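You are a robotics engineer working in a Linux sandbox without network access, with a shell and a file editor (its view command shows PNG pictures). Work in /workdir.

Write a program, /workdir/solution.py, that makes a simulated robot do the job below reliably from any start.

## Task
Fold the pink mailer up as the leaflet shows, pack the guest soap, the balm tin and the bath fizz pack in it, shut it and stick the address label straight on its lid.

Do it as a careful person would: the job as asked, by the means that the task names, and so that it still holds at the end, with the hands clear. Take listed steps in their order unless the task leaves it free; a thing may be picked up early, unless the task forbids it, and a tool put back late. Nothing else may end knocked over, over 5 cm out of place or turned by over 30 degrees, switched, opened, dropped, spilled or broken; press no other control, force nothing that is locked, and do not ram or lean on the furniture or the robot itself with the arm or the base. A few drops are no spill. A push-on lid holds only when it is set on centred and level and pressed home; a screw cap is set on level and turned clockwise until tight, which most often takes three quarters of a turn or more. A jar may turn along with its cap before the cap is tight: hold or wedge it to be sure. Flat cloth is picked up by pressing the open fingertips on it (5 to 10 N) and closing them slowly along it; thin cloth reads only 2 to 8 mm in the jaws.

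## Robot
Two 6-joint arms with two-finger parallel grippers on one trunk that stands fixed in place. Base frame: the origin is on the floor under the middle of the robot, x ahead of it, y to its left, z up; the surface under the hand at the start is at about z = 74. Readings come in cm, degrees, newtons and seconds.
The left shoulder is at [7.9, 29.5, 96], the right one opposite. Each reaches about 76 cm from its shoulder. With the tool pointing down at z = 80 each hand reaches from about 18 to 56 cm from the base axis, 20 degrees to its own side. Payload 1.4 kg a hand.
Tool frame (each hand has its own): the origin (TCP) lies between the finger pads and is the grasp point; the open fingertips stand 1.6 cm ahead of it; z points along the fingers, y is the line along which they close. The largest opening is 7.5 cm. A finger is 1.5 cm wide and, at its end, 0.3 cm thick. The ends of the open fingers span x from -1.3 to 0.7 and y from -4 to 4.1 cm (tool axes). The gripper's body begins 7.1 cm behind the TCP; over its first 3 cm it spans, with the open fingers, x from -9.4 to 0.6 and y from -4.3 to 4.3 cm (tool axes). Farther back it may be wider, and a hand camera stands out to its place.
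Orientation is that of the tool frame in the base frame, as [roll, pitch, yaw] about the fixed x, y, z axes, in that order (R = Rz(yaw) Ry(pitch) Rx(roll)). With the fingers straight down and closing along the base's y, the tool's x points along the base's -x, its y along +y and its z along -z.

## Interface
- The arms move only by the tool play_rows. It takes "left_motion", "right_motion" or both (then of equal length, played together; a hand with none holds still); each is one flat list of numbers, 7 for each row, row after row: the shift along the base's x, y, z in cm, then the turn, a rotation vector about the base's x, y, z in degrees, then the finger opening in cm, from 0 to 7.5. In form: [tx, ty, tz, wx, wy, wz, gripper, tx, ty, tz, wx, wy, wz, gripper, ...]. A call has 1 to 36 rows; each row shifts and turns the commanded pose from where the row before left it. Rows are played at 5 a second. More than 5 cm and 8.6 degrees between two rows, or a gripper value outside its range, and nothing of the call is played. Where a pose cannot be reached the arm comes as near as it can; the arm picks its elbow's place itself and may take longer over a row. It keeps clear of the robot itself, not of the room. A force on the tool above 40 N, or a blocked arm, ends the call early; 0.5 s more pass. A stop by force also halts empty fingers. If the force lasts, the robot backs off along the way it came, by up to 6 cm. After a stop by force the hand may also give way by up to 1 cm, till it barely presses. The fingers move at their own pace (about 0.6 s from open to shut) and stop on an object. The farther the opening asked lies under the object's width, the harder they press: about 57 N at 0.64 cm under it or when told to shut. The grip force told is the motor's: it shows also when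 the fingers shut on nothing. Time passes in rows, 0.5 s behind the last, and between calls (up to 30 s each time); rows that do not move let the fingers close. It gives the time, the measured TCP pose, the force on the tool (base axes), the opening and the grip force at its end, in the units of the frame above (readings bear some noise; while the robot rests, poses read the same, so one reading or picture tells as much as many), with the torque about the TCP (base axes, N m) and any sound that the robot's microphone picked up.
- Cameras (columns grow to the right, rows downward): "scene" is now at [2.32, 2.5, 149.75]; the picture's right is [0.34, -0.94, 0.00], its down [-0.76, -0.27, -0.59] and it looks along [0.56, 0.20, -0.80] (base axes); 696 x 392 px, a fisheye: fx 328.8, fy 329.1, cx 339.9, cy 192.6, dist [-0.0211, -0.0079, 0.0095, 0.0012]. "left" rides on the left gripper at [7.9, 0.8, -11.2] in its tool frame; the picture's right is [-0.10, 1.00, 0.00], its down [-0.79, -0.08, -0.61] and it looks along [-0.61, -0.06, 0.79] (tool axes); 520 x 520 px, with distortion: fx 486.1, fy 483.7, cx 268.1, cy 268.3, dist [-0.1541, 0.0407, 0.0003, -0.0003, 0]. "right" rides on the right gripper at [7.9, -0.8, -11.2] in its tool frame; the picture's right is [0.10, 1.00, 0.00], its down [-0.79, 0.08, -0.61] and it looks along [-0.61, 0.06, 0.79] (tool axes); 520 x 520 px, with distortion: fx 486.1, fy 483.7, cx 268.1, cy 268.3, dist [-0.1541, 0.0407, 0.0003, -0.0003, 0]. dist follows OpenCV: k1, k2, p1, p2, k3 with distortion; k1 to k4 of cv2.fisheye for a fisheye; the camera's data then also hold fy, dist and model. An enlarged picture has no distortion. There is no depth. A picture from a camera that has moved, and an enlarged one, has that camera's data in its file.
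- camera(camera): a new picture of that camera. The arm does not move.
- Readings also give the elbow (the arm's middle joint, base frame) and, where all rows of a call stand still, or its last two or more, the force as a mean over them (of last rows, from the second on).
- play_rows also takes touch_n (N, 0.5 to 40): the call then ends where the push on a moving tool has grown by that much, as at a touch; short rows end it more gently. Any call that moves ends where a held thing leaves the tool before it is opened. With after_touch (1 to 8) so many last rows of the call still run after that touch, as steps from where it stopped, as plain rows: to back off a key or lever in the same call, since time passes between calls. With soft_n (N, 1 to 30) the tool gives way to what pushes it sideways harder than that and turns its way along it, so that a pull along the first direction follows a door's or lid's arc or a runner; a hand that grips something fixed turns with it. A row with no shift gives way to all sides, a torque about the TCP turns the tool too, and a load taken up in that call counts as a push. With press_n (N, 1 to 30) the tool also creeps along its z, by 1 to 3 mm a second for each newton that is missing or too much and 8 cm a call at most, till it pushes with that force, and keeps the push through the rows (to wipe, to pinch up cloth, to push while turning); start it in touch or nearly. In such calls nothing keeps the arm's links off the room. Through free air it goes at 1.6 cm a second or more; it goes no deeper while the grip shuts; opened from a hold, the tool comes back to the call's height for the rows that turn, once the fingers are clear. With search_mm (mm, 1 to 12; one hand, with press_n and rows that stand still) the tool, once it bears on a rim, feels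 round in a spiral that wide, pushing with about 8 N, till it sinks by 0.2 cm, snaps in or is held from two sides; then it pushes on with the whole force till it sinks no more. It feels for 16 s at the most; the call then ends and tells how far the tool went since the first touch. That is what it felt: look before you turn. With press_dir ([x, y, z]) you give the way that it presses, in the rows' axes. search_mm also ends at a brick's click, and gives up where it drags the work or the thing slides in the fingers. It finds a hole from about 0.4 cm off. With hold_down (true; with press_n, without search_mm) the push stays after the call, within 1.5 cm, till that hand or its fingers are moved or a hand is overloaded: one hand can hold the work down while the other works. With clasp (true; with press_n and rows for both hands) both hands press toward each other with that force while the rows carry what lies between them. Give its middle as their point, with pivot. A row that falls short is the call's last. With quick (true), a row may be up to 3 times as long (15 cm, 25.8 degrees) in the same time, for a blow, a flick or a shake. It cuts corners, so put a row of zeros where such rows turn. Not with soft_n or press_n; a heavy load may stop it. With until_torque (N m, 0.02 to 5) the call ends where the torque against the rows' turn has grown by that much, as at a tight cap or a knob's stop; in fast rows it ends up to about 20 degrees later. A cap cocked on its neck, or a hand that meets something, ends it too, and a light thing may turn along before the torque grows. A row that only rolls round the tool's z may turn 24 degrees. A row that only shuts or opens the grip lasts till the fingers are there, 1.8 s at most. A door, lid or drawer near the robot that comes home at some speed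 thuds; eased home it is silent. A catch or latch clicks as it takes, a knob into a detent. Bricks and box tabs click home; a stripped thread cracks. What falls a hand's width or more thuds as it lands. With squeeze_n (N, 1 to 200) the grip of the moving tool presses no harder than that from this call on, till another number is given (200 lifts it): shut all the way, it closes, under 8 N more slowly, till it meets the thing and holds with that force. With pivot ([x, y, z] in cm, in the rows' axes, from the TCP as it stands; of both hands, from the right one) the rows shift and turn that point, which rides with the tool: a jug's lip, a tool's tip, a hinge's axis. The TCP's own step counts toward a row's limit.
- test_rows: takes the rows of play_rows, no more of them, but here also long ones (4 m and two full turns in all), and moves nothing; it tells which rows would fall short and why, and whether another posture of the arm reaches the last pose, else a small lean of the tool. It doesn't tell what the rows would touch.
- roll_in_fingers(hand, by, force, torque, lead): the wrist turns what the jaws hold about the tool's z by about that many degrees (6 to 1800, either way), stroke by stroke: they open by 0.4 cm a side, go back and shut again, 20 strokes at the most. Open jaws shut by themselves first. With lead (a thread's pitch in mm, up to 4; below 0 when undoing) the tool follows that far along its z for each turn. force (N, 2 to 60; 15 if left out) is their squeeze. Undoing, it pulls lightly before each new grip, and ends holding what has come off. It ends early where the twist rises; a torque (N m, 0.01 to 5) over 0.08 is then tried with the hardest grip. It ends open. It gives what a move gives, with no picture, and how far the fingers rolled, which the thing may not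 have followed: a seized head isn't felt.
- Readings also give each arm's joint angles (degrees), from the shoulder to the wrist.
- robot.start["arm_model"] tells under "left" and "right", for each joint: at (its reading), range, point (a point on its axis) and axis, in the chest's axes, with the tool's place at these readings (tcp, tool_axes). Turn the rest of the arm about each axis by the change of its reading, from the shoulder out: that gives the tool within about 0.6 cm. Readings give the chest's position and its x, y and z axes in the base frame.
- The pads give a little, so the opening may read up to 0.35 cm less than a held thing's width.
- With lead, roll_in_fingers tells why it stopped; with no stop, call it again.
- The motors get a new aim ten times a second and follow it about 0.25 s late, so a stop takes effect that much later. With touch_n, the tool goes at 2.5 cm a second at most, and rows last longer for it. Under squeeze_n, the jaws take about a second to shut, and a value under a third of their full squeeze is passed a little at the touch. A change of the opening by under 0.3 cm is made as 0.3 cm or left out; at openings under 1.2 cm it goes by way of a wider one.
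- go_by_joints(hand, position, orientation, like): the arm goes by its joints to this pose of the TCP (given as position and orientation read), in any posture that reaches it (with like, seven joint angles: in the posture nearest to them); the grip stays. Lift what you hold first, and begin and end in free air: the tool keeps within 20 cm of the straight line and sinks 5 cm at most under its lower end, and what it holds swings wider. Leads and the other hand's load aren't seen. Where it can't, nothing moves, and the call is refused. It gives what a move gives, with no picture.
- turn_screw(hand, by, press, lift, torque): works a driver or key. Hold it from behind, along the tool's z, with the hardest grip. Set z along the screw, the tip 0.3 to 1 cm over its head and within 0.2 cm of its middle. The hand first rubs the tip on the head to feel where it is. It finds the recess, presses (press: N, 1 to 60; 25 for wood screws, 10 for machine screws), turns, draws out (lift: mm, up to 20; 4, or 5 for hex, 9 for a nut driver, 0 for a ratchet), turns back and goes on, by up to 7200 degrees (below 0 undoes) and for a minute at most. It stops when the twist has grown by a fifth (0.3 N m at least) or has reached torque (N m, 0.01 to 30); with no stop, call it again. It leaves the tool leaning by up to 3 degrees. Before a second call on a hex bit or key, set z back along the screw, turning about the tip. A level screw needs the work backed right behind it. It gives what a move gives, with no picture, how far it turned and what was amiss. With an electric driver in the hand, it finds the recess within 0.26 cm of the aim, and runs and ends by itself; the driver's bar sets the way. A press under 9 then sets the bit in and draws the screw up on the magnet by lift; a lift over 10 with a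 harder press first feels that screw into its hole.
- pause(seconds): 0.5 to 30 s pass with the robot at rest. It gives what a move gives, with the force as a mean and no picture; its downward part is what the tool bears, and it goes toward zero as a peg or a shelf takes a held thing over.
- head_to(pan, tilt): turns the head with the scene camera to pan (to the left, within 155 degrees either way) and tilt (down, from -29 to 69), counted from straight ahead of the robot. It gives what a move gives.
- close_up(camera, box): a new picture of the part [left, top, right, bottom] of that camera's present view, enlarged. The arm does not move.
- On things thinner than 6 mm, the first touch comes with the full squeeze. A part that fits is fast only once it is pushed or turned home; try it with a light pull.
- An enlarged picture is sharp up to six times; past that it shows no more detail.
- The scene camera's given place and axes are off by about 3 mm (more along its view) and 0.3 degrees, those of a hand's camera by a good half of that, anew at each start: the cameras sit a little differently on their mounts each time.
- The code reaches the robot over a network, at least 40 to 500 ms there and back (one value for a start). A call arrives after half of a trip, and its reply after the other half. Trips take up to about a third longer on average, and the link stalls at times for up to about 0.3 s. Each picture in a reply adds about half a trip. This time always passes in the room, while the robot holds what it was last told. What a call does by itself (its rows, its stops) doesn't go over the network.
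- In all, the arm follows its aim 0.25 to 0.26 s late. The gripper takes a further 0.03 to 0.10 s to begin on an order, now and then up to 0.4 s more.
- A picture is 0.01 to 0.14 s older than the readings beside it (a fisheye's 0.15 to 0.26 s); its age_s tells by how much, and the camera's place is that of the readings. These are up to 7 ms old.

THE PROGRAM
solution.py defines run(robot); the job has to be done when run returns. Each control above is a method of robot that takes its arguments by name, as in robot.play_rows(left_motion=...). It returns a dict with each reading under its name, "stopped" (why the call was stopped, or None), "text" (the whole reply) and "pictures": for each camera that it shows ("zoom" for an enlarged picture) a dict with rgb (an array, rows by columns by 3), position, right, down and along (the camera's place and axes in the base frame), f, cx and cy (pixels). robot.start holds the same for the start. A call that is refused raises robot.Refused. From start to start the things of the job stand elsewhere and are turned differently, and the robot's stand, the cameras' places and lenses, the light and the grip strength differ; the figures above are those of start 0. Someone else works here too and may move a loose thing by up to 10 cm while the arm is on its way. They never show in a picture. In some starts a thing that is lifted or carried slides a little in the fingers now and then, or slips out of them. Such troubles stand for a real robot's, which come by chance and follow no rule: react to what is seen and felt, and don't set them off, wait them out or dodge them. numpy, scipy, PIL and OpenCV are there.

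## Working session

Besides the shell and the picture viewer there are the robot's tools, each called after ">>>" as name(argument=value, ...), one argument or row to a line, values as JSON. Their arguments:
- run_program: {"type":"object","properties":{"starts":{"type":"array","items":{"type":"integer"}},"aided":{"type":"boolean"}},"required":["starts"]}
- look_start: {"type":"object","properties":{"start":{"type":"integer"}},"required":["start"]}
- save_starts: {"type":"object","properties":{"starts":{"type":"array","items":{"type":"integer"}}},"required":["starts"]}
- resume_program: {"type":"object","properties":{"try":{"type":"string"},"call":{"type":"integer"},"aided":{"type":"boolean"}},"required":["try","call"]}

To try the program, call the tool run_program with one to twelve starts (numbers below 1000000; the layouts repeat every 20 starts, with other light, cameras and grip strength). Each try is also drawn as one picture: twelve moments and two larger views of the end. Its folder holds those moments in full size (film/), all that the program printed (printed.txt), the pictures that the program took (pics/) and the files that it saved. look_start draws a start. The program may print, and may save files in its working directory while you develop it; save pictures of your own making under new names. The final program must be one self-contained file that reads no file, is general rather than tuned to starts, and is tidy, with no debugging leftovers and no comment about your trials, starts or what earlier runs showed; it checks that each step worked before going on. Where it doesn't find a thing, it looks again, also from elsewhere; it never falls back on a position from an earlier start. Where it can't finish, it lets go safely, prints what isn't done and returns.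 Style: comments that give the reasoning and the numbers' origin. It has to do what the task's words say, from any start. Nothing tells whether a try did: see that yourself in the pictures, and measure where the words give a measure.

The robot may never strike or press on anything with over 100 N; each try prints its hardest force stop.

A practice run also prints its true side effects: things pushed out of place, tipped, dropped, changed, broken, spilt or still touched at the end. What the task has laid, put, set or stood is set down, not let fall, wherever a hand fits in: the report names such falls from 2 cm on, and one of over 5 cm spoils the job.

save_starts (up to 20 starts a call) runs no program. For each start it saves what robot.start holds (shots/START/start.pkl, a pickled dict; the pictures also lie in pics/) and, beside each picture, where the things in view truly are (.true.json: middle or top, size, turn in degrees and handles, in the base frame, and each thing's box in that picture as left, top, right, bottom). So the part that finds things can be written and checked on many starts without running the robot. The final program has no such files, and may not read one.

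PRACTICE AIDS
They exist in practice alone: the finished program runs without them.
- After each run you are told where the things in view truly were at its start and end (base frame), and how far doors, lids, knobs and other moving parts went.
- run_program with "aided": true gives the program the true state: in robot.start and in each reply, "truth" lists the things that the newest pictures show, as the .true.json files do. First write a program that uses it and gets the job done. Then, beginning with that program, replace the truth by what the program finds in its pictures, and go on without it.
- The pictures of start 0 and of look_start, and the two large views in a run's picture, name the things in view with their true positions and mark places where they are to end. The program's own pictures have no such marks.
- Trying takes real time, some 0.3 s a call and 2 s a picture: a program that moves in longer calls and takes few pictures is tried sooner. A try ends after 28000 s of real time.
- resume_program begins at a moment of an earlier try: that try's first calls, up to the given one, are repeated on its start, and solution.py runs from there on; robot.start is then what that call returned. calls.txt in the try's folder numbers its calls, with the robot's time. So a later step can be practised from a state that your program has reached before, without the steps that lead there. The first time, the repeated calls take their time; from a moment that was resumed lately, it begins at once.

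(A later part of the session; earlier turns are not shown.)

```bash
cd /workdir && cat dev/d_move.py
```

```text
TIP = np.array([0, 0, 1.6])
OPEN = 7.5
STIFFNESS = np.radians([80, 80, 80, 10, 10, 10])


class Push:
    def __init__(self, force=(0, 0, 0), point=TIP):
        self.force, self.point = np.r_[force, np.subtract(point, TIP)], point


class Pace:
    def __init__(self, speed, swing=False):
        self.speed, self.swing = speed, swing


TRAVEL, CARRY, BRISK, STEADY, SLOW = Pace(22, swing=True), Pace(15, swing=True), Pace(12), Pace(6), Pace(3)


class Failed(Exception):
    pass


def tool(p, R, point=TIP):
    """The TCP pose that puts a point of the tool at p."""
    return pose(R, np.asarray(p, float) - R @ point)


def rows_needed(hand, a, b, speed):
    """At 5 rows a second, for fingertips that go at that speed (cm/s); no joint turns by more than 7 degrees a row."""
    way = np.linalg.norm(apply(fk(hand, b), TIP) - apply(fk(hand, a), TIP))
    return int(np.ceil(max(way / speed * 5, abs(b - a).max() / min(7, speed * 1.2)) - 1e-6))


def straight(hand, start, end, count):
    """Joint angles that take the fingertips along a straight line."""
    a, b = (fk(hand, q) @ pose(p=TIP) for q in (start, end))
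    line = np.linspace(start, end, count + 1)[1:]
    for k in range(count - 1):
        q, margin = ik(hand, blend(a, b, (k + 1) / count) @ pose(p=-TIP))
        if margin > 0 and abs(q - line[k]).max() < 45:
            line[k] = q
    return line


def sag(q):
    upper, fore, hand = np.radians([90 - q[1], q[1] + q[2] - 90 - FORE_BEND, q[1] + q[2] + q[3] - 90])
    wrist = 1.5 * np.cos(hand)
    elbow = wrist + 4.8 * np.cos(fore)
    return np.array([0, elbow + 8.2 * np.cos(upper), elbow, wrist, 0, 0])


class Arm:
    spring, carried = np.zeros(6), ()

    def __init__(self, hand, reply):
        self.hand = hand
        self.sent = read_pose(hand, reply)
        self.q = ik(hand, self.sent)[0]
        self.grip = OPEN
        self.offset, self.give, self.mount = np.zeros(6), np.zeros(6), np.eye(4)
        self.way = np.zeros(6)
        self.friction = np.array([0.35, 1.5, 1.0, 1.0, 0.9, 0.65])
        self.bias = np.array([0, -0.3, 0.1, -0.2, 0, 0])
        self.lash = np.full(6, 0.15)
        self.push = Push().force
        self.note(reply)

    def note(self, reply):
        self.read = read_pose(self.hand, reply)
        self.q_read = ik(self.hand, self.read)[0]
        self.width, self.joints = reply[self.hand + "_width"], list(reply[self.hand + "_joint angles"])

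    def error(self, q):
        return self.offset + self.give * sag(q) - self.lash * self.way

    @property
    def goal(self):
        return fk(self.hand, self.q)

    @property
    def now(self):
        return fk(self.hand, self.q_read + self.error(self.q_read))

    @property
    def parts(self):
        return arm_parts(self.hand, self.q_read + self.error(self.q_read), self.width)

    def load(self):
        """The force that the fingertip exerts, from how far the joints lag behind their aim."""
        lag = ik(self.hand, self.sent)[0] - self.q_read - self.bias - self.friction * self.way
        J = jacobian(self.hand, self.q_read, TIP + self.push[3:])[:3].T
        return np.linalg.lstsq(J / (STIFFNESS * self.friction)[:, None], lag / self.friction, rcond=None)[0]

    def yielding(self, q, push):
        """By how many degrees the joints give way under a push."""
        return jacobian(self.hand, q, TIP + push[3:])[:3].T @ push[:3] / STIFFNESS

    def command(self, q, push):
        spring = self.yielding(q, push)
        turn = spring - self.spring if np.allclose(q, self.q) else q - self.q
        self.way = 0.5 * self.way if push[2] < -6 and np.allclose(turn, 0) else np.clip(self.way + turn / 0.15, -1, 1)
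        self.q, self.push, self.spring = q, push, spring
        aimed = np.clip(q - self.error(q) + self.bias + self.friction * self.way + spring, LOW + 0.3, HIGH - 0.3)
        return fk(self.hand, aimed)


class Rig:
    def __init__(self, robot):
        self.robot = robot
        self.arm = {hand: Arm(hand, robot.start) for hand in HANDS}
        self.table = 74.0
        self.scene_mount = np.eye(4)
        self.clicks, self.rolled = 0, ()
        self.box = self.board = self.head = self.holder = None
        self.angles, self.things, self.places, self.wood = dict.fromkeys(PANELS, 0.0), {}, {}, {}

    def call(self, name, **arguments):
        reply = getattr(self.robot, name)(**arguments)
        self.clicks += sum(line.count("click") for line in reply["text"].splitlines() if line.startswith("heard"))
        if "left_position" in reply:
            for arm in self.arm.values():
                arm.note(reply)
        return reply

    def sampled(self, hand, path, speed, swing):
        """Joint angles, opening and push, one for each row, along a path. Its items are poses, openings, pushes
        and paces; those in one tuple are reached together."""
        arm = self.arm[hand]
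        q, grip, push, out = arm.q, arm.grip, arm.push, []
        for item in path:
            end, width, force, n = q, grip, push, 0
            for goal in item if isinstance(item, tuple) else [item]:
                if isinstance(goal, Pace):
                    speed, swing = goal.speed, goal.swing
                elif isinstance(goal, Push):
                    force = goal.force
                    n = max(n, 1, np.linalg.norm((force - push)[:3]) / 6)
                elif np.isscalar(goal):
                    width, n = goal, max(n, 1)
                else:
                    end, margin = ik(hand, goal)
                    if margin < 0:
                        raise Failed(f"the {hand} hand cannot reach {goal[:3, 3].round(1)} {end.round()}")
            if swing and end is not q:
                corners = self.route(hand, q, end, max(grip, width))
                line = np.concatenate([np.linspace(a, b, rows_needed(hand, a, b, speed) + 1)[1:] for a, b in zip(corners, corners[1:])])
            else:
                line = straight(hand, q, end, max(int(np.ceil(n)), rows_needed(hand, q, end, speed)))
            for k, step in enumerate(line):
                t = (k + 1) / len(line)
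                out.append((step, grip + t * (width - grip), push + t * (force - push)))
            q, grip, push = end, width, force
        return out

    def obstacles(self, hand):
        other = self.arm[OTHER[hand]]
        card = list(panel_bodies(self.box, self.angles).values()) if self.box is not None else []
        return [TRUNK, block((0, 99), (-99, 99), (60, self.table)), *card, *self.things.values(), *arm_parts(other.hand, other.q, other.grip)]

    def route(self, hand, start, end, width):
        """Corners of a way through free air, in joint angles: the direct one, or ever wider detours till one is clear."""
        fences, rng = Fences(self.obstacles(hand)), np.random.default_rng(0)

        def room(q):
            return fences.gaps(arm_parts(hand, q, width) + [apply(fk(hand, q), body) for body in self.arm[hand].carried])

        needed, best = np.minimum(2, np.minimum(room(start), room(end))) - 0.3, (-np.inf, None)
        for spread in np.r_[0, np.linspace(2, 14, 150)]:
            corners = [start, end]
            for t in sorted(rng.random(2)) if spread else ():
                via, margin = ik(hand, pose(p=spread * (rng.normal(size=3) * 0.6 + 0.5 * Z)) @ fk(hand, start + t * (end - start)))
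                corners[-1:] = [via, end] if margin > 2 else [end]
            worst = np.inf
            for q in rng.permutation(np.concatenate([np.linspace(a, b, rows_needed(hand, a, b, 9) + 2) for a, b in zip(corners, corners[1:])])):
                worst = min(worst, (room(q) - needed).min())
                if worst < best[0]:
                    break
            else:
                best = worst, corners
                if worst >= 0:
                    break
        if best[0] < 0: print('   route', hand, round(spread, 1), round(best[0], 1))  #dev
        return best[1]

    def move(self, paths, speed=6.0, swing=False, rest=1, **options):
        """Play paths ({hand: poses and openings}) together; speed is that of the fingertips in cm/s."""
        steps = {hand: self.sampled(hand, path, speed, swing) for hand, path in paths.items()}
        rows = []
        for k in range(max(map(len, steps.values())) + rest):
            rows.append({})
            for hand, step in steps.items():
                arm = self.arm[hand]
                q, arm.grip, push = step[min(k, len(step) - 1)]
                rows[-1][hand] = arm.command(q, push), arm.grip * (arm.grip >= 1.2)
            self.dev_check({hand: (0, T) for hand, (T, _) in rows[-1].items()})  #dev
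        self.play(rows, **options)

    def short_steps(self, rows):
        """The rows, with others put between them where a step is over the limit of 5 cm or 8.6 degrees."""
        before, out = {hand: arm.sent for hand, arm in self.arm.items()}, []
        for row in rows:
            parts = 1 + int(max((np.linalg.norm(between(before[hand], T).reshape(2, 3), axis=1) / (4.9, 8.5)).max() for hand, (T, _) in row.items()))
            out += [{hand: (blend(before[hand], T, (n + 1) / parts), width) for hand, (T, width) in row.items()} for n in range(parts)]
            before = {hand: T for hand, (T, _) in row.items()}
        return out

    def play(self, rows, **options):
        """Send rows ({hand: (commanded pose, opening)}). A call that ends early leaves the commanded poses unknown, so they are set anew."""
        while rows:
            rows = self.short_steps(rows)
            count = -(-len(rows) // -(-len(rows) // 36))
            motions = {hand + "_motion": [] for hand in rows[0]}
            for row in rows[:count]:
                for hand, (T, width) in row.items():
                    motions[hand + "_motion"] += [*between(self.arm[hand].sent, T).tolist(), float(width)]
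                    self.arm[hand].sent = T
            reply = self.call("play_rows", **motions, **options)
            short = re.search(r"\(row (\d+): ([^;]*); short by ([\d.]+) cm", reply["text"])
            gave = re.search(r"stopped in row (\d+).*the held thing left", reply["text"])
            if short and not reply["stopped"] and "meet" not in short[2] and float(short[3]) < 0.3:
                count = int(short[1])
                for hand, (T, _) in rows[count - 1].items():
                    self.command_anew(hand, T)
            elif reply["stopped"] or "out of reach" in reply["text"]:
                wanted = {hand: (arm.sent, arm.grip) for hand, arm in self.arm.items()}
                for hand, arm in self.arm.items():
                    self.command_anew(hand, arm.read)
                if not gave or any(len(arm.carried) for arm in self.arm.values()):
                    for arm in self.arm.values():
                        arm.q, arm.way, arm.push = arm.q_read + arm.error(arm.q_read), np.zeros(6), Push().force
                    raise Failed("a move ended early: " + str(reply["stopped"] or short and short[2]))
                # A flap that gives way between the jaws is taken for a dropped thing: carry on from that row.
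                count = min(count, int(gave[1]))
                self.play([wanted | rows[count - 1]])
            rows = rows[count:]

    def command_anew(self, hand, T):
        arm = self.arm[hand]
        arm.sent = T
        try:
            self.call("go_by_joints", hand=hand, position=T[:3, 3].tolist(), like=arm.joints,
                      orientation=Rot.from_matrix(T[:3, :3]).as_euler("xyz", degrees=True).tolist())
        except self.robot.Refused:
            arm.sent = arm.read

    def go(self, hand, *path, **how):
        self.move({hand: path}, **how)

    def zoom(self, middle, radius):
        """An enlarged scene picture of a ball of that radius."""
        spokes = np.array([self.scene.T[:3, k] * s for k in (0, 1) for s in (1, -1)])
        px = self.scene.project(np.asarray(middle) + radius * spokes)
        size = np.array(self.scene.rgb.shape[1::-1])
        box = np.r_[np.clip(px.min(0), 0, size - 20), np.clip(px.max(0), 20, size)]
        view = View(self.call("close_up", camera="scene", box=[int(b) for b in box])["pictures"]["zoom"])
        view.T = view.T @ self.scene_mount
        return view

    def overview(self, pan=0, tilt=58):
        if self.head != (pan, tilt):
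            self.head = pan, tilt
            self.call("head_to", pan=pan, tilt=tilt)
            self.call("pause", seconds=0.5)
        self.scene = View(self.call("camera", camera="scene")["pictures"]["scene"])
        self.scene.T = self.scene.T @ self.scene_mount
        return self.scene

    def hand_view(self, hand):
        arm = self.arm[hand]
        view = View(self.call("camera", camera=hand)["pictures"][hand])
        view.on_tool = inv(arm.read) @ view.T
        view.T = arm.now @ view.on_tool @ arm.mount
        return view

    def park(self, *hands):
        places = {hand: pose(aim(SIDE[hand] * 40, 0), (25, SIDE[hand] * 46, 98)) for hand in hands}
        paths = {hand: [T] for hand, T in places.items() if not np.allclose(T, self.arm[hand].goal)}
        if paths:
            self.move(paths, speed=20, swing=True)

    def calibrate(self):
        self.park(*HANDS)
        for pan, tilt in ((0, 58), (15, 50), (-15, 50), (0, 66)):
            blank = search_blank(self.overview(pan, tilt), self.table)
            if blank is not None:
                break
        else:
            raise Failed("the mailer was not found")
        view = self.zoom(apply(blank, (6, 0, 0)), 24)
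        above = Sighting(view, inv(view.T) @ blank, (25, 12, 6, 4, 3))
        self.wood, sights = {"scene": above.wood}, []
        for hand, arm in self.arm.items():
            s, lags = SIDE[hand], []
            middle = apply(blank, (3, 0, 0))
            bearing = np.degrees(np.arctan2(middle[1] - 30 * s, middle[0] - 6))
            for turn, tilt, roll, distance in ((0, 20, 85, 32), (-50, 35, 100, 26), (-30, 12, 20, 31), (0, 5, -10, 26), (40, 30, -110, 31), (-40, 30, -50, 27)):
                R = aim(bearing + s * turn, tilt, s * roll)
                T = tool(middle, R, np.array([7.9, 0, -11.2]) + distance * np.array([-0.61, 0, 0.79]))
                T[2, 3] = max(T[2, 3], self.table + 11)
                T[0, 3] = max(T[0, 3], 33)
                while ik(hand, T)[1] < 6 and ik(hand, T)[0][2] < 70:
                    T[:3, 3] -= rot(Z, bearing) @ X
                if ik(hand, T)[1] < 3:
                    continue
                self.go(hand, T, speed=20, swing=True, rest=3)
                view = self.hand_view(hand)
                sight = Sighting(view, inv(view.T) @ blank, (60, 40, 25, 15, 8, 5, 4))
                lags.append((arm.way, ik(hand, arm.sent)[0] - arm.q_read))
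                print(hand, sight.good, len(sight.points), arm.q.round())  #dev
                if sight.good:
                    sights.append((hand, arm.q_read, arm.way, view.on_tool, sight))
                    blank = self.adjust(blank, above, sights)
                    self.wood[hand] = sight.wood
            way, lag = np.array(lags).transpose(1, 2, 0)
            for j in range(6):
                A = np.r_[np.c_[np.ones(way.shape[1]), way[j]], np.eye(2)]
                arm.bias[j], arm.friction[j] = np.linalg.lstsq(A, np.r_[lag[j], arm.bias[j], arm.friction[j]], rcond=None)[0]
            self.park(hand)
        self.box = blank
        self.overview()
        self.calibrated = self.look() < 1.5 and all(sum(sight[0] == hand for sight in sights) >= 2 for hand in HANDS)

    def adjust(self, blank, above, sights):
        def weights(sight, floor):
            return np.linalg.cholesky(np.linalg.inv(4 * np.linalg.inv(sight.information) + np.diag(np.square(floor)))).T

        def offset(A, B):
            D = inv(A) @ B
            return np.r_[D[:3, 3], rotvec(D[:3, :3])]

        own = {"left": slice(10, 28), "right": slice(28, 46)}
        per_arm = [1, 1, 1.5, 2, 2, 4] + [0.15, 0.15, 0.2, 0.2, 0.2, 0.2] + [1e-3, 0.04, 0.08, 0.4, 1e-3, 1e-3]
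        spread = np.array([3, 3, 0.15, 5] + [0.3, 0.3, 0.5, 0.3, 0.3, 0.3] + 2 * per_arm)
        W = [weights(s[-1], [0.1] * 3 + [0.2] * 3) for s in sights]
        W_above = weights(above, [0.01] * 6)

        def placed(x):
            return level(blank[0, 3] + x[0], blank[1, 3] + x[1], 74 + x[2], yaw_of(blank) + x[3])

        def misfit(x):
            B = placed(x)
            out = [x / spread, W_above @ offset(above.blank, inv(above.view.T @ nudge(x[4:10])) @ B)]
            for (hand, q, way, on_tool, sight), w in zip(sights, W):
                y = x[own[hand]]
                camera = fk(hand, q + y[:6] + y[12:] * sag(q) - self.arm[hand].lash * way) @ on_tool @ nudge(y[6:12])
                out.append(w @ offset(sight.blank, inv(camera) @ B))
            return np.concatenate(out)

        fit = least_squares(misfit, np.zeros(46), x_scale=spread, loss="soft_l1", f_scale=2, ftol=1e-4)
        x = fit.x
        for hand, arm in self.arm.items():
            y = x[own[hand]]
            arm.offset, arm.mount, arm.give = y[:6], nudge(y[6:12]), y[12:]
        self.table, self.scene_mount = 74 + x[2], nudge(x[4:10])
        self.dev_fit = x, fit.fun[46:].std()  #dev
        return placed(x)
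```

```bash
cd /workdir && cat dev/c_see.py dev/b_model.py
```

```text
def pinkness(rgb):
    return (rgb[..., 0] + rgb[..., 2] - 2 * rgb[..., 1]) / (rgb.sum(-1) + 30)


def flat_mask(scale, size, turn=0.0):
    """The flat blank seen from above: rows run along x, columns along y, the base's middle in the centre."""
    mask = np.zeros((size, size), np.uint8)
    for panel in PANELS.values():
        pts = np.array(panel[3]) @ rot(Z, turn)[:2, :2].T
        cv2.fillPoly(mask, [np.round(16 * (pts[:, ::-1] * scale + size // 2)).astype(np.int32)], 1, shift=4)
    return mask


def flat_outline():
    scale, size = 40, 2400
    mask = flat_mask(scale, size)
    c = max(cv2.findContours(mask, cv2.RETR_EXTERNAL, cv2.CHAIN_APPROX_NONE)[0], key=len)[:, 0, ::-1].astype(float)
    t = np.roll(c, -5, 0) - np.roll(c, 5, 0)
    n = (np.c_[t[:, 1], -t[:, 0]] / (np.linalg.norm(t, axis=1)[:, None] + 1e-9))[::12]
    c = c[::12]
    free = mask[tuple((c + 0.6 * scale * n).astype(int).T)] == 0
    return np.c_[(c[free] - size // 2) / scale, np.full(free.sum(), CARD)], np.c_[n[free], np.zeros(free.sum())]


OUTLINE, OUTWARD = flat_outline()


def nudge(x):
    return pose(from_rotvec(x[3:6]), x[:3])


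def level(x, y, z, yaw):
    return pose(rot(Z, yaw), (x, y, z))


def apart(A, B):
    """How far two places differ: cm of shift, with three degrees of turn counted as one."""
    return np.linalg.norm(between(A, B) / (1, 1, 1, 3, 3, 3))


def within(frame, place, length, width):
    return bool((abs(apply(inv(frame), place[:3, 3])[:2]) < (length, width)).all())


def yaw_of(T):
    return np.degrees(np.arctan2(T[1, 0], T[0, 0]))


def search_blank(view, table):
    scale, size = 2, 121
    x, y = np.meshgrid(np.arange(-20, 100, 1 / scale), np.arange(-70, 70, 1 / scale), indexing="ij")
    rgb = cv2.GaussianBlur(view.from_above(x, y, table), (0, 0), 0.8)
    p = pinkness(rgb)
    lit = rgb.mean(-1) > 90
    wood = np.percentile(p[lit & (x > 20) & (x < 65) & (abs(y) < 45)], 35)
    seen = ((p > wood + 0.05) & lit).astype(np.float32) - ((p < wood + 0.03) & lit)
    best = (-1,)
    for yaw in range(-180, 180, 3):
        mask = flat_mask(scale, size, yaw)
        template = 1.5 * mask.astype(np.float32) - 0.5 * cv2.dilate(mask, np.ones((9, 9))).astype(np.float32)
        _, score, _, (col, row) = cv2.minMaxLoc(cv2.matchTemplate(seen, template, cv2.TM_CCORR))
        at = row + size // 2, col + size // 2
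        best = max(best, (score / abs(template).sum(), x[at], y[at], table, yaw))
    return level(*best[1:]) if best[0] > 0.35 else None


class Sighting:
    """The flat blank's outline matched in one picture; blank is its pose in the camera's frame."""

    def __init__(self, view, blank, reaches):
        self.view, self.blank = view, blank
        rgb = view.rgb
        pink = cv2.GaussianBlur(rgb[..., 0] + rgb[..., 2] - 2 * rgb[..., 1], (0, 0), 1.2)
        box = np.ones((9, 9))
        dark = (rgb.mean(-1) < 0.5 * np.percentile(rgb.mean(-1), 80)).astype(np.uint8)
        hidden = cv2.dilate(cv2.morphologyEx(dark, cv2.MORPH_OPEN, box), box).astype(np.float32)
        x = np.zeros(6)
        for reach in reaches:
            p, along, out = (view.pixels(apply(self.blank, OUTLINE + 0.05 * d)) for d in (0, np.cross(Z, OUTWARD), OUTWARD))
            n = (along - p)[:, ::-1] * (-1, 1)
            n *= (np.sign(((out - p) * n).sum(1)) / (np.linalg.norm(n, axis=1) + 1e-9))[:, None]
            steps = np.linspace(-reach, reach, max(41, 2 * reach + 1))
            line = p[:, None] + steps[:, None] * n[:, None]
            if reach > 5:
                edge = -np.gradient(view.sample(line, pink), steps, axis=1)
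            else:
                slope = np.gradient(view.sample(line), steps, axis=1)
                edge = np.linalg.norm(slope, axis=-1) * (slope[..., 2] < 0)
            clear = view.inside(line, 4) & (view.sample(line, hidden) < 0.1)
            edge *= clear
            k = edge.argmax(1)
            visible = clear[:, len(steps) // 2]
            ok = (edge.max(1) > 3) & view.inside(p) & (k > 0) & (k < len(steps) - 1)
            self.points, self.normals, self.found = OUTLINE[ok], n[ok], line[ok, k[ok]]
            fit = least_squares(lambda x: np.r_[self.misfit(blank @ nudge(x)), x / (2, 2, 2, 4, 4, 4)], x, loss="cauchy", f_scale=reach / 6)
            x, self.blank = fit.x, blank @ nudge(fit.x)
        hits = (abs(self.misfit(self.blank)) < 1.5).sum()
        self.good = hits > 70 and hits > 0.7 * visible.sum()
        self.information = fit.jac.T @ fit.jac
        around = view.pixels(apply(self.blank, OUTLINE + 1.5 * OUTWARD))
        self.wood = np.median(view.sample(around[None])[0, ok], axis=0) if ok.any() else None

    def misfit(self, blank):
        return ((self.view.pixels(apply(blank, self.points)) - self.found) * self.normals).sum(1)


def cut_edges(name):
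    """The sides of a panel that are no creases, as strips of the card's thickness, and the ways they face."""
    corners = np.array([(u, v, 0) for u, v in PANELS[name][3]], float)
    creases = [((*pivot, 0), axis) for other, (parent, pivot, axis, _) in PANELS.items() if parent and name in (other, parent)]
    strips, facing = [], []
    for a, b in zip(corners, np.roll(corners, -1, 0)):
        if not any(abs(np.cross(np.array([a, b]) - pivot, axis)).max() < 0.25 for pivot, axis in creases):
            out = unit(np.cross(b - a, Z))
            strips.append(np.array([a, b, b, a]) + np.outer((1, 1, -1, -1), CARD / 2 * Z))
            facing.append(out * np.sign(out @ (a - corners.mean(0))))
    return corners, np.reshape(strips, (-1, 4, 3)), np.reshape(facing, (-1, 3))


SHAPES = {name: cut_edges(name) for name in PANELS}


def fill(image, px, value):
    cv2.fillPoly(image, [np.round(16 * np.clip(px, -1e4, 1e4)).astype(np.int32)], value, shift=4)


def shadow(view, bodies):
    """The pixels that convex bodies cover."""
    mask = np.zeros(view.rgb.shape[:2], np.uint8)
    for body in bodies:
        fill(mask, cv2.convexHull(view.project(body).astype(np.float32)), 1)
    return mask


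def climb(score, x, steps, rounds=4):
    """The nearest summit of a score, sought along one number after the other with ever shorter steps."""
    x, best = np.array(x, float), score(x)
    for scale in 0.5 ** np.arange(rounds):
        before = -np.inf
        while best > before:
            before = best
            for step in scale * np.r_[np.diag(steps), -np.diag(steps)]:
                while (trial := score(x + step)) > best:
                    x, best = x + step, trial
    return x, best


class Likeness:
    """How well a drawing of the mailer matches a picture. Its faces are pink; its cut edges show the flutes as a fine, hard pattern."""

    def __init__(self, view, wood, hiding):
        self.view = view.halved()
        grey, square = np.log(cv2.GaussianBlur(view.rgb[..., 1], (0, 0), 0.7) + 15), np.ones((7, 7))
        rough = cv2.morphologyEx(grey, cv2.MORPH_CLOSE, square) - cv2.morphologyEx(grey, cv2.MORPH_OPEN, square)
        free = 1 - cv2.dilate(shadow(self.view, hiding), square)
        pink = np.clip((pinkness(self.view.rgb) - pinkness(wood) - 0.05) / 0.03, -1, 1).astype(np.float32)
        closed = cv2.morphologyEx(pink, cv2.MORPH_CLOSE, square[:5, :5])
        self.face = pink * free
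        self.edge = cv2.GaussianBlur(np.clip(halved(rough) / 0.2 - 0.4, 0, 3) + closed - pink - 1, (0, 0), 0.7) * free

    def drawing(self, box, angles):
        """1 on faces and 2 on cut edges; the higher panels cover the lower."""
        image = np.zeros(self.face.shape, np.uint8)
        poses, seen = panel_poses(angles), inv(self.view.T) @ box
        for name in sorted(PANELS, key=lambda name: apply(poses[name], SHAPES[name][0])[:, 2].mean()):
            (corners, strips, facing), T = SHAPES[name], seen @ poses[name]
            fill(image, self.view.pixels(apply(T, corners)), 1)
            for strip in self.view.pixels(apply(T, strips[facing @ unit(inv(T)[:3, 3]) > 0.55])):
                fill(image, strip, 2)
        return image

    def score(self, box, angles):
        image = self.drawing(box, angles)
        return self.face[image == 1].sum() + self.edge[image == 2].sum()

    def share(self, box, angles):
        seen = self.face[self.drawing(box, angles) == 1]
        return (seen > 0).sum() / max(1, np.count_nonzero(seen))

    def placed(self, box, angles):
        """The best match anywhere in the picture; one that lies far from the expected place must be clearly better."""
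        found = [box]
        for turn in range(-40, 41, 8):
            turned = box @ pose(rot(Z, turn))
            overlap = cv2.matchTemplate(np.pad(self.face, 90), (self.drawing(turned, angles) > 0).astype(np.float32), cv2.TM_CCORR)
            turned[:3, 3] = self.view.on_level(self.view.project(box[:3, 3]) + cv2.minMaxLoc(overlap)[3] - 90, box[2, 3])
            found.append(turned)
        return max(found, key=lambda place: self.score(place, angles) - 150 * min(8, apart(place, box)))

    def fit(self, box, angles, loose):
        """The mailer's place and the angles of the loose panels."""
        def state(x):
            return box @ level(x[0], x[1], 0, x[2]), angles | dict(zip(loose, x[3:]))

        def score(x):
            return self.score(*state(x)) - 0.5 * abs(x[3:] - expected).sum()

        expected = np.array([angles[name] for name in loose])
        box, x = self.placed(box, angles), np.r_[0., 0, 0, expected]
        for _ in range(2):
            for k, name in enumerate(loose, 3):
                x = max([x] + [np.r_[x[:k], angle, x[k + 1:]] for angle in range(-60 * ("front ear" in name), 121, 2)], key=score)
            x, _ = climb(score, x, [0.4, 0.4, 2] + [4] * len(loose))
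        return state(x)


LABEL = "address label"
GIFTS = {"guest soap": (4.0, 6.2, 2.2), "bath fizz pack": (7.8, 3.8, 2.4), "balm tin": (4.7, 4.7, 2.1)}
BODIES = {name: block((-a / 2, a / 2), (-b / 2, b / 2), (0, c)) for name, (a, b, c) in (GIFTS | {LABEL: (9, 6, 0)}).items()}
BODIES["balm tin"] = drum((0, 0, 0), (0, 0, 2.1), 2.35, 24)
COLOURED = BODIES | {"balm tin": drum((0, 0, 1.2), (0, 0, 2.1), 2.35, 24)}
FEEDER = block((-1.8, 9.7), (-6, 6), (-7.5, 0))
BOARD = block((-11.5, 11.5), (-6, 6), (0, 0.8))


def colours(rgb, wood):
    """Masks of the colours that matter. Red and blue are taken against green, and all against the table's wood, which cancels the light's cast."""
    ratio = np.log((cv2.GaussianBlur(rgb, (0, 0), 1) + 8) / (wood + 8))
    red, blue, light = ratio[..., 0] - ratio[..., 1], ratio[..., 2] - ratio[..., 1], ratio.mean(-1)
    grey = (blue - red > 0.11) & (blue > 0.04) & (blue < 0.33) & (abs(red + 0.09) < 0.11)
    return {"guest soap": (blue > 0.29) & (red > 0.03),
            "bath fizz pack": (red < -0.25) & (blue < 0.25) & (light > -1.6),
            "balm tin": (blue < -0.27) & (red < 0.2),
            LABEL: grey & (light > -0.25),
            "dark": (blue > 0) & (light < -0.4),
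            "clutter": (grey | (blue < -0.25)) & (light > -0.6) | (blue > 0.33) & (red < 0)}


def candidates(view, wood, name, z):
    """Middles of the patches, seen from above at height z, that have a thing's colour and about its size; the likeliest first."""
    x, y = np.meshgrid(np.arange(15, 75, 0.25), np.arange(-65, 65, 0.25), indexing="ij")
    masks = colours(view.from_above(x, y, z), wood)
    mask = masks[name].astype(np.uint8)
    mask = cv2.morphologyEx(cv2.morphologyEx(mask, cv2.MORPH_OPEN, np.ones((3, 3))), cv2.MORPH_CLOSE, np.ones((15, 15)))
    _, _, stats, middles = cv2.connectedComponentsWithStats(mask)
    misfit = abs(np.log(stats[:, cv2.CC_STAT_AREA] / 16 / np.ptp(BODIES[name][:, :2], axis=0).prod()))
    if name == LABEL:
        misfit += 1 - 3 * cv2.blur(masks["dark"].astype(np.float32), (60, 60))[tuple(middles[:, ::-1].astype(int).T)].clip(0, 0.4)
    return [level(15 + middles[k, 1] / 4, -65 + middles[k, 0] / 4, z, 0) for k in np.argsort(misfit)[:6] if misfit[k] < 1.1]


def match_thing(view, wood, name, guess, turns=(0,), rise=0.0, hiding=()):
    """The place near guess where a thing's outline covers most of its colour, and that colour's share in it, less what spills over.
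    White is part of the wrappers, so it counts a little for them. rise is the step in height: 0 where that is known."""
    masks, free = colours(view.rgb, wood), 1 - shadow(view, hiding)
    worth = np.select([masks[name], masks[LABEL]], [1, 0.3], -1).astype(np.float32)
    worth = cv2.morphologyEx(worth, cv2.MORPH_CLOSE, np.ones((9, 9))) * free

    def place(x):
        return guess @ level(x[0], x[1], x[2] * rise, x[3])

    def covered(body, x, image):
        return image[shadow(view, [apply(place(x), body)]) > 0]

    def score(x):
        return covered(COLOURED[name], x, worth).sum() - 30 * abs(x[:3]).sum()

    x = max((climb(score, np.r_[0., 0, 0, turn], (0.5, 0.5, 1, 8), 5) for turn in turns), key=lambda found: found[1])[0]
    if name == LABEL and len(turns) > 1:
        x = max(x, x + (0, 0, 0, 180), key=lambda x: covered(FEEDER, x, masks["dark"]).sum())
    inside, around = COLOURED[name], COLOURED[name] * (1.4, 1.4, 1)
    spill = covered(around, x, masks[name]).sum() - covered(inside, x, masks[name]).sum()
    return place(x), (covered(inside, x, masks[name] * free).sum() - 1.5 * spill) / (covered(inside, x, free).sum() + 100)


CARD = 0.26


def _mirrored(half):
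    return half + [(u, -v) for u, v in reversed(half)]


def _panels():
    notch = [(-11.05 + 1.1 * np.cos(a), 1.1 * np.sin(a)) for a in np.radians([90, 65, 40, 15])]
    ear = [(5.95, 8.48), (5.95, 13.45), (6.3, 13.8), (9.2, 13.8), (10.6, 11.4), (10.8, 8.48)]
    P = {
        "base": (None, (0, 0), None, _mirrored([(5.65, 8.83), (-5.65, 8.83)])),
        "front": ("base", (-5.65, 0), Y, _mirrored([(-5.65, 8.6), (-11.05, 8.6)] + notch)),
        "back": ("base", (5.65, 0), -Y, _mirrored([(5.65, 8.6), (11.0, 8.6)])),
        "lid": ("back", (10.96, 0), -Y, _mirrored([(10.96, 7.83), (22.1, 7.83)])),
        "tuck": ("lid", (21.96, 0), -Y, _mirrored([(21.96, 7.35), (24.9, 7.35), (25.9, 7.05), (26.65, 6.3), (26.95, 5.3)])),
    }
    for hand, s in SIDE.items():
        def side(points, su=1):
            return [(su * u, s * v) for u, v in points]
        P[hand + " outer"] = ("base", (0, s * 8.83), s * X, side([(5.78, 8.83), (5.78, 14.24), (-5.78, 14.24), (-5.78, 8.83)]))
        P[hand + " top"] = (hand + " outer", (0, s * 14.12), s * X, side([(5.38, 14.12), (5.38, 14.82), (-5.38, 14.82), (-5.38, 14.12)]))
        P[hand + " inner"] = (hand + " top", (0, s * 14.82), s * X, side([(5.38, 14.82), (5.15, 20.02), (-5.15, 20.02), (-5.38, 14.82)]))
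        P[hand + " front ear"] = ("front", (0, s * 8.48), s * X, side(ear, -1))
        P[hand + " back ear"] = ("back", (0, s * 8.48), s * X, side(ear))
        P[hand + " wing"] = ("lid", (0, s * 7.7), s * X, side(
            [(11.25, 7.7), (11.45, 8.7), (12.3, 9.85), (13.9, 11.1), (16.0, 12.2), (19.95, 12.2), (21.45, 7.7)]))
    return P


PANELS = _panels()


def panel_poses(angles):
    out = {}
    for name, (parent, pivot, axis, _) in PANELS.items():
        out[name] = pose(p=(0, 0, CARD / 2)) if parent is None else out[parent] @ about((*pivot, 0), axis, angles.get(name, 0))
    return out


def halved(image):
    return cv2.resize(image, None, fx=0.5, fy=0.5, interpolation=cv2.INTER_AREA)


class View:
    def __init__(self, pic):
        self.rgb = np.asarray(pic["rgb"], np.float32)
        axes = np.c_[pic["right"], pic["down"], pic["along"]]
        self.T = pose(Rot.from_matrix(axes).as_matrix(), pic["position"])
        self.f, self.c = np.array([pic["f"], pic.get("fy", pic["f"])]), np.array([pic["cx"], pic["cy"]])
        self.model, self.k = pic.get("model"), pic.get("dist")

    def pixels(self, cam):
        """Pixels of points given in the camera's own frame."""
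        xy = cam[..., :2] / np.maximum(cam[..., 2:], 1e-3)
        r2 = (xy ** 2).sum(-1, keepdims=True) + 1e-12
        if self.model == "fisheye":
            t = np.arctan(np.sqrt(r2))
            xy = xy * t * np.polyval([*self.k[3::-1], 1], t * t) / np.sqrt(r2)
        elif self.model:
            r2 = np.minimum(r2, 1.5)
            xy = xy * (1 + self.k[0] * r2 + self.k[1] * r2 ** 2 + self.k[4] * r2 ** 3)
        return xy * self.f + self.c

    def project(self, pts):
        return self.pixels(apply(inv(self.T), pts))

    def on_level(self, px, z):
        """Where the ray through a pixel of an enlarged picture, which has no distortion, meets the height z."""
        ray = self.T[:3, :3] @ np.r_[(px - self.c) / self.f, 1]
        return self.T[:3, 3] + ray * (z - self.T[2, 3]) / ray[2]

    def from_above(self, x, y, z, image=None):
        return self.sample(self.project(np.stack([x, y, np.full_like(x, z)], -1)), image)

    def halved(self):
        view = copy.copy(self)
        view.rgb, view.f, view.c = halved(self.rgb), self.f / 2, self.c / 2 - 0.25
        return view

    def inside(self, px, margin=2):
        h, w = self.rgb.shape[:2]
        return (px[..., 0] >= margin) & (px[..., 0] < w - 1 - margin) & (px[..., 1] >= margin) & (px[..., 1] < h - 1 - margin)

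    def sample(self, px, image=None):
        px = np.asarray(px, np.float32)
        return cv2.remap(self.rgb if image is None else image, px[..., 0], px[..., 1], cv2.INTER_LINEAR)
```

```bash
cd /workdir && cat dev/z_dev.py dev/exp.py dev/b_shape.py; cat dry.py S P build.sh B D
```

```text
import pickle, os, time, json, copy
np.set_printoptions(precision=2, suppress=True, linewidth=220)
_print = print; DEBUG = os.environ.get('DBG')
def print(*a):
    with open('log.txt', 'a') as f: _print(*a, file=f)
SHORT = {'front wall': 'F', 'back wall': 'B', 'lid': 'Lid', 'left outer wall': 'Lo', 'left wall top': 'Lt', 'left inner wall': 'Li', 'right outer wall': 'Ro', 'right wall top': 'Rt', 'right inner wall': 'Ri',
         'left front ear': 'LFe', 'left back ear': 'LBe', 'right front ear': 'RFe', 'right back ear': 'RBe', 'left lid wing': 'Lw', 'right lid wing': 'Rw'}
KNOWN = ('stops so far', 'time', 'left_', 'right_', 'chest', 'head', 'right joints', 'left joints', 'taken')
STUFF=[np.array([(x,y,z) for x,y in((27,-30),(38,-25),(62,-25),(62,-55),(27,-55)) for z in(74,81.5)]), block((28,66),(23,52),(74,77.2))]
gaps=lambda a,b: Fences(b).gaps(a)
def pname(n): return n[12:].replace(' wall', '').replace('lid wing', 'wing').replace(' flap', '')
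class Dev(Job):
    ncall = 0; truth = {}; verbose = False; t = 0
    def call(self, name, **kw):
        r = Job.call(self, name, **kw)
        self.last = {k: v for k, v in r.items() if 'gripper' in k} or getattr(self, 'last', {}); self.ncall += 1; self.t = r.get('time', self.t)
        if r.get('truth'): self.truth = self.truth | {t['name']: t | {'at': self.ncall} for t in r['truth']}
        extra = [l for l in r['text'].split('\n') if not l.startswith(KNOWN) and 'of its own' not in l]
        if extra: print('   !!', self.ncall, extra)
        if name in ('close_up', 'camera'):
            with open('truths.jsonl', 'a') as f: f.write(json.dumps([self.ncall, sorted(os.listdir('pics'))[-1], r.get('truth')]) + '\n')
        if name == 'play_rows':
            with open('arms.pkl', 'ab') as f: pickle.dump((self.ncall, {h: dict(a.__dict__) for h, a in self.arm.items()}, getattr(self, 'box', None)), f)
            moved = [h for h in HANDS if h + '_motion' in kw]
            if self.verbose == 'own': self.call('camera', camera=moved[0])
            if self.verbose == 'other': self.call('camera', camera=OTHER[moved[0]])
            if self.verbose == 'zoom': self.zoom(apply(self.arm[moved[0]].now, TIP), 12)
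            if self.verbose: self.show(moved)
        return r
    worst = {}
    def dev_check(self, hands):
        P = {h: arm_parts(h, a.q, a.grip) for h, a in self.arm.items()}
        def note(k, g):
            if g.min() < self.worst.get(k, (99,))[0]: self.worst[k] = (round(float(g.min()), 1), [int(i) for i in np.unravel_index(g.argmin(), g.shape)], self.ncall + 1)
        note('hands', gaps(P['left'], P['right']))
        C = {h: arm_parts(h, ik(h, hands[h][1] if h in hands else a.sent)[0], a.grip) for h, a in self.arm.items()}
        note('cmd hands', gaps(C['left'], C['right']))
        for h in hands:
            q = self.arm[h].q
            note('cmd trunk', gaps(C[h], [TRUNK])[:, 0])
            note('trunk', gaps(P[h], [TRUNK])[:, 0]); note('table', np.array([p[:, 2].min() - 74 + 9 * (k < 4) for k, p in enumerate(P[h])]))
            if self.box is not None: note('card', gaps(P[h], list(panel_bodies(self.box, self.angles).values())) + 9 * (np.arange(len(P[h])) < 2)[:, None])
            note('stuff', gaps(P[h], list(self.things.values()) or [TRUNK]))
            note('joint', np.minimum(q - LOW, HIGH - q))
    def show(self, hands=(), tag=''):
        s = f'{self.ncall} {tag}'
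        for h in hands:
            a = self.arm[h]; Bi = inv(self.box)
            P = TIP + a.push[3:]; p = apply(Bi @ a.now, P)
            s += f' {h[0]}{p.round(1)} e{(p - apply(Bi @ a.goal, P)).round(1)} r{(self.box[:3, :3].T @ between(a.goal, a.now)[3:]).round().astype(int)} f{(self.box[:3, :3].T @ a.load()).round(1)} w{a.width:.1f}/{self.last[h + "_gripper_force"]:.0f}'
        m = self.truth.get('pink mailer'); b = ''
        if m: b += f" box{apply(inv(self.box), m['centre']).round(1)} {m['yaw'] + 90 - yaw_of(self.box):.0f}/{m['tilt']}"
        b += ' ' + ' '.join(f"{SHORT.get(n[12:], n[12:])}{'=' if t.get('at') == self.ncall else '~'}{t['now']:.0f}" for n, t in sorted(self.truth.items()) if abs(t.get('now', 0)) > 2.5)
        t = self.truth.get('address label')
        if t and t['at'] == self.ncall and t['centre'][2] != 81.5: b += f" label{t['centre']} {t['yaw'] + 90}/{t['tilt']} {t['foot_top_z']}"
        for n in GIFTS:
            t = self.truth.get(n); p = t and apply(inv(self.true_box()), t['centre'])
            if t and t['at'] == self.ncall and (abs(p[1]) < 9 or p[2] > 3) and not self.angles['left wing'] > 9: b += f" {n.split()[1]}{p.round(1)}/{t['tilt']}"
        if tag or b != getattr(self, 'shown', ''): s += b
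        self.shown = b
        print(' '.join(s.split()))
    def true_box(self):
        m = self.truth['pink mailer']; return level(*m['centre'][:2], self.table, m['yaw'] + 90)
    def look(self, *loose):
        far = Job.look(self, *loose)
        if 'pink mailer' in self.truth:
            e = between(self.true_box(), self.box)[[0, 1, 5]]; self.e0 = getattr(self, 'e0', e)
            bad = [f"{k}:{t['now']:.0f}>{self.angles[k]:.0f}" for n, t in self.truth.items() if (k := pname(n)) in PANELS and t['at'] == self.ncall and abs(t['now'] - self.angles[k]) > (5 if k in loose else 14)]
            if bad or np.linalg.norm((e - self.e0) / (1, 1, 4)) > .55: print('   SEE', self.ncall, (e - self.e0).round(1), *bad)
            self.show(tag='@ ' + sorted(os.listdir('pics'))[-1][:3])
        else: print(self.ncall, '@', sorted(os.listdir('pics'))[-1][:3], f'box{self.box[:2, 3].round(1)} {yaw_of(self.box):.0f}', *(f"{''.join(w[0] for w in k.title().split())}={self.angles[k]:.0f}" for k in PANELS if self.angles[k]))
        return far
    def confirm(self, hand, name, expected):
        T = Job.confirm(self, hand, name, expected); print('   confirm', self.ncall, name.split()[1], between(expected, T)[[0, 1, 2, 5]].round(1)); return T
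    def snap(self, tag='', radius=19):
        self.zoom(apply(self.box, (2, 0, 4)), radius); self.show(tag='@' + tag + ' ' + sorted(os.listdir('pics'))[-1][:3])
    def save(self, tag):
        pickle.dump({k: v for k, v in self.__dict__.items() if k not in ('robot', 'arm', 'scene')} | {'_arm': {h: a.__dict__ for h, a in self.arm.items()}, '_scene': self.scene.__dict__}, open(f'ck_{tag}.pkl', 'wb'))
        print(f'== {tag} done: call {self.ncall} t {self.t}'); self.worst.clear()
    def load(self, f):
        d = pickle.load(open(f, 'rb'))
        for h, a in d.pop('_arm').items(): self.arm[h].__dict__.update(a); self.arm[h].push = np.r_[self.arm[h].push, 0, 0, 0][:6]
        self.scene = View.__new__(View); self.scene.__dict__.update(d.pop('_scene'))
        self.__dict__.update(d)

def run(robot):
    j = Dev(robot)
    if RESUME: j.load('/workdir/runs/' + RESUME)
    try:
        for st in STAGES:
            name, *args = st.split(':'); j.stage = st
            globals()[name](j, *args) if name.startswith('x_') else getattr(j, name)(*args)
            j.save(st.replace(':', '_'))
    except Exception:
        import traceback; print(*traceback.format_exc().splitlines()[-4::3])
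        j.snap('fail')
    robot.head_to(pan=150, tilt=0)

VS = {}
def V(value, lo, hi):
    import sys; f = sys._getframe(1)
    return VS.setdefault((f.f_code.co_name, f.f_lineno, f.f_lasti), [value, lo, hi])[0]
def x_v(j,how=True): j.verbose=how
def x_q(j): j.verbose=False
def x_peek(j,hand='right',u=3,v=8,z=3,head=80,tilt=30,dist=28):
    R=aim(float(head),float(tilt),0)
    j.go(hand,TRAVEL,tool(apply(j.box,(float(u),float(v),float(z))),R,np.array([7.9,0,-11.2])+float(dist)*np.array([-.61,0,.79])),rest=2)
    j.call('camera',camera=hand)
def x_cam(j,hand): j.call('camera',camera=hand)
def x_top(j,hand='right',f=6):
    R=jaws(180,35); s=SIDE[hand]; p=fingertip(R,X,0)
    T=j.at((0,s*8.7,5.55),R,p)
    j.go(hand,BRISK,raised(j.arm[hand].goal,6.5),0,0,raised(T,.6))
    for f in (3,6,10,15): j.go(hand,SLOW,(T,Push(-f*Z,p)),rest=2)
    j.let_go(hand)
def x_park(j): j.park(*HANDS); j.look()
def x_set(j,x,y,yaw=0): j.box=level(float(x),float(y),74,float(yaw))
def x_g(j,k,v): globals()[k]=float(v)
def x_label(j):
    j.park(*HANDS); j.overview(-40,50); j.zoom((50.7,-42.9,81),9); t=j.truth['address label']; print(t); print([(n,t) for n,t in j.truth.items() if 'pink' not in n and n not in GIFTS and n!='address label'])
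    c=np.array(t['centre'])
    for p,R in (((43,-36,86),jaws(90,50)),((44,-44,86),jaws(190,55))):
        j.go('right',TRAVEL,tool(p,R),rest=2); j.call('camera',camera='right')
def x_wait(j,n=5,dt=2):
    for _ in range(int(n)): j.call('pause',seconds=float(dt)); j.snap('wait',14)


def block(xs, ys, zs):
    return np.array([(x, y, z) for x in xs for y in ys for z in zs], float)


def drum(a, b, radius, sides=8):
    axis = unit(np.subtract(b, a))
    spoke = radius * unit(np.cross(axis, (0.1, 0.2, 0.3)))
    return np.array([end + rot(axis, deg) @ spoke for end in np.array([a, b]) for deg in range(0, 360, 360 // sides)])


FINGER = [np.r_[block((-0.6, 0.6), (0, 0.3), [1.6]), block((-2.9, 0.6), (0, 0.7), [-0.9])],
          np.r_[block((-2.9, 0.6), (0, 0.7), [-0.9]), block((-6.3, 0.6), (0, 2.3), [-4.5])],
          np.r_[block((-6.3, 0.6), (0, 2.3), [-4.5]), block((-10.3, 0.6), (0, 2.3), (-5.8, -8.2))]]
PALM = [block((-10.2, 0.6), (-4.4, 4.4), (-7.1, -9.3)), block((-10, -7), (-1.5, 1.5), (-9, -12)), drum((-4.4, 0, -9.3), (-4.4, 0, -19), 3.2),
        block((7.3, 10.2), (-2, 2), (-10.6, -13.8)), drum((8.5, 0, -13), (-1.5, 0, -12), 0.8)]
WRIST_PARTS = [block((4.4, 10.4), (-3, 3), (3, 9.0)), drum((0, -3.6, 0), (0, 3.6, 0), 3.6), block((0, 7.4), (-2.5, 2.5), (0, 6))]
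FOREARM = [drum((4, 0, 6), (24.5, 0, 6), 3.2), block((-4, 8), (-4, 4), (-4, 9))]


def arm_parts(hand, q, width):
    """The arm as convex bodies (their corners in the base frame): the two fingertips first."""
    _, elbow, pitch, _, tcp = links(hand, q)
    fingers = [(part + (0, width / 2, 0)) * (1, s, 1) for part in FINGER for s in (1, -1)]
    return [apply(T, part) for T, parts in ((tcp, fingers + PALM), (pitch, WRIST_PARTS), (elbow, FOREARM)) for part in parts]


def _directions(n=700):
    z, turn = np.linspace(-1, 1, n), np.arange(n) * np.pi * (3 - np.sqrt(5))
    return np.r_[np.c_[np.sqrt(1 - z * z) * np.cos(turn), np.sqrt(1 - z * z) * np.sin(turn), z], np.eye(3), -np.eye(3)].T


DIRECTIONS = _directions()


class Fences:
    """Convex bodies to keep clear of."""

    def __init__(self, bodies):
        self.low = np.array([(body @ DIRECTIONS).min(0) for body in bodies], np.float32)

    def gaps(self, bodies):
        """The gap from each of these bodies to each fence: the widest slab that fits between the two."""
        high = np.array([(body @ DIRECTIONS).max(0) for body in bodies], np.float32)
        return (self.low - high[:, None]).max(-1)


def panel_bodies(box, angles):
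    return {name: apply(box @ T, [(u, v, z) for u, v in PANELS[name][3] for z in (-CARD / 2, CARD / 2)]) for name, T in panel_poses(angles).items()}


TRUNK = block((-10, 15.5), (-36, 36), (60, 85))
"""dry.py "stages" [x y yaw ...] : reach and clearances without the simulator"""
import sys,glob
src=''.join(open(f).read() for f in sorted(glob.glob('/workdir/dev/[a-z]_*.py'))+['/workdir/dev/exp.py'])
exec(src)
print=_print
class R0: start=pickle.load(open('/workdir/shots/5/start.pkl','rb'))
class Dry(Dev):
    dry=True
    def call(self,name,**kw):
        self.ncall+=1; self.clicks+=1
        if name=='play_rows': self.t+=.7+len(kw.get('left_motion',kw.get('right_motion')))/35
        for a in self.arm.values(): a.q_read=a.q; a.width=6.7 if a.grip==0 and a.push[2]<-10 else a.grip
        return {'stopped':None,'text':''}
    def snap(self,*a,**k): pass
    def look(self,*a,**k): return 0
    def find(self,name): return self.places[name]
    def confirm(self,hand,name,expected): return expected
    def grasp(self,hand,what,a,b,**k): self.go(hand,a)
    def survey(self):
        for name in BODIES:
            t=self.truth[name]; self.note(name,level(*t['centre'][:2],81.5 if name==LABEL else 74.8,t['yaw']+90*('soap' in name or name==LABEL)))
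        a,b=(self.places[n][:3,3] for n in ('guest soap','bath fizz pack'))
        self.things['board']=apply(level(*(a+b)[:2]/2,74,np.degrees(np.arctan2(*(a-b)[1::-1]))),BOARD)
        if os.path.exists(f:=f'/workdir/shots/{self.start%20}/survey.pkl'): d=pickle.load(open(f,'rb')); self.things,self.places=d['things'],d['places']
    def zoom(self,*a): pass
    def overview(self,*a): pass
    def show(self,*a,**k): pass
def truth_of(s):
    out={}
    for f in glob.glob(f'/workdir/shots/{s}/pics/*.true.json'):
        d=json.load(open(f)); out|={t['name']:t for t in (d if isinstance(d,list) else d.get('things',d))}
    out.setdefault('address label',{'centre':[38,-46,81.5],'yaw':-80}); return out
ALL="survey back_ears front walls set_for_packing pack_all wing:left wing:right shut label"
def dry(stages,start,quiet=False):
    j=Dry(R0); j.park(*HANDS); j.truth=truth_of(start); j.box=j.true_box(); j.start=start; stages=stages.replace('ALL',ALL)
    if CK: j.load('/workdir/runs/'+CK)
    j.worst.clear(); out=[]
    for st in stages.split():
        name,*args=st.split(':'); j.stage=st
        try: globals()[name](j,*args) if name.startswith('x_') else getattr(j,name)(*args)
        except Failed as e: out.append(f'{st} FAILED {e}'); break
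        out.append(f'{st} t={j.t:.0f} '+' '.join(f'{k}={v[0]}{v[1]}@{v[2]}' for k,v in j.worst.items() if v[0]<{'joint':10,'cmd hands':2,'hands':2.5,'table':2,'card':1,'stuff':2}.get(k,4.5))); j.worst.clear()
    print(start,'\n   '.join(out[-1:] if quiet else out))
CK=None
if __name__=='__main__':
    if sys.argv[-1].endswith('.pkl'): CK=sys.argv.pop()
    for k in sys.argv[2:] or [11]: dry(sys.argv[1],int(k),len(sys.argv)>3)
#!/usr/bin/env python3
# S run-prefix : events of a batch; angles at the ends of stages
import sys,re,glob
for d in sorted(glob.glob(f'/workdir/runs/{sys.argv[1]}*')):
    old={}; new={}; out=['#### '+d.split('/')[-1]]
    for l in open(d+'/log.txt'):
        l=l.strip()
        if re.match(r'\d+ @',l): new={k:int(v) for k,v in re.findall(r'(\w+)[=~](-?\d+)',l)}; n=l.split()[0]
        elif re.match(r'\d+ [lr]\[|(left|right) True|nominal|confirm|== x_|.*heard: click, click',l): pass
        elif l.startswith('=='):
            out.append(f"<{l.split()[1]} {l.split()[4]} "+' '.join(f'{k}{v}' for k,v in new.items() if abs(v-old.get(k,0))>4 and k[-1] not in 'oit')+'>'); old=new
        else: out.append('\n  '+re.sub(r'[~^]{4,} ?|np.int64| \(the readings.*','',l)[:170]+'\n')
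    print(' '.join(out).replace('\n \n','\n').replace(' >','>'))
#!/bin/bash
# P run from to [cols width step] : log lines of calls from..to; montage of the pictures among them
cd /workdir; d=runs/$1; python3 - "$@" <<'F'
import sys,re,json,subprocess
d='runs/'+sys.argv[1]; a,b=int(sys.argv[2]),int(sys.argv[3]); old={}
for l in open(d+'/log.txt'):
    m=re.match(r'\s*(?:!! |SEE |confirm )?(\d+) ',l)
    new={k:int(v) for k,v in re.findall(r' (\w+)[=~](-?\d+)',l)}
    if m and a<=int(m[1])<=b:
        l=re.sub(r' (\w+)[=~](-?\d+)',lambda x:x[0] if abs(int(x[2])-old.get(x[1],0))>1 else '',l.rstrip()); print(re.sub(r' r\[[-0-9 ]+\]','',l)[:220])
    if new: old=new
fs=[d+'/pics/'+j[1] for j in map(json.loads,open(d+'/truths.jsonl')) if a<=j[0]<=b]
if len(sys.argv)>4: subprocess.run(['python3','mont.py','pics/m.png',sys.argv[4],sys.argv[5],*[f.replace('.json','.png') for f in fs[::int((sys.argv[6:] or [1])[0])]]])
F
#!/bin/bash
# build.sh "stage stage ..." [run/ck_x.pkl]
cd /workdir
cat dev/[a-z]_*.py dev/exp.py > solution.py
echo "STAGES='$1'.replace('ALL','survey back_ears front walls set_for_packing pack_all wing:left wing:right shut label').split(); RESUME='$2'" >> solution.py
python3 -c "import solution" && [ -n "$2" ] && python3 -c "import pickle;print('resume at call',pickle.load(open('runs/$2','rb'))['ncall'])"
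true
#!/bin/bash
cd /workdir; python3 dry.py "$@"; ./build.sh "$@"
#!/bin/bash
# D "stages" starts... : planner choices
cd /workdir; export OMP_NUM_THREADS=1; st="$1"; shift
echo "$@" | tr ' ' '\n' | xargs -P2 -I{} sh -c "python3 dry.py '$st' {} 2>&1 | grep -E 'best|route|FAILED|Error|nominal|could not' | tr -d \"\\n'\" | sed -E 's/np.int64//g; s/ +/ /g; s/^/{}:/; s/$/\n/'"
```

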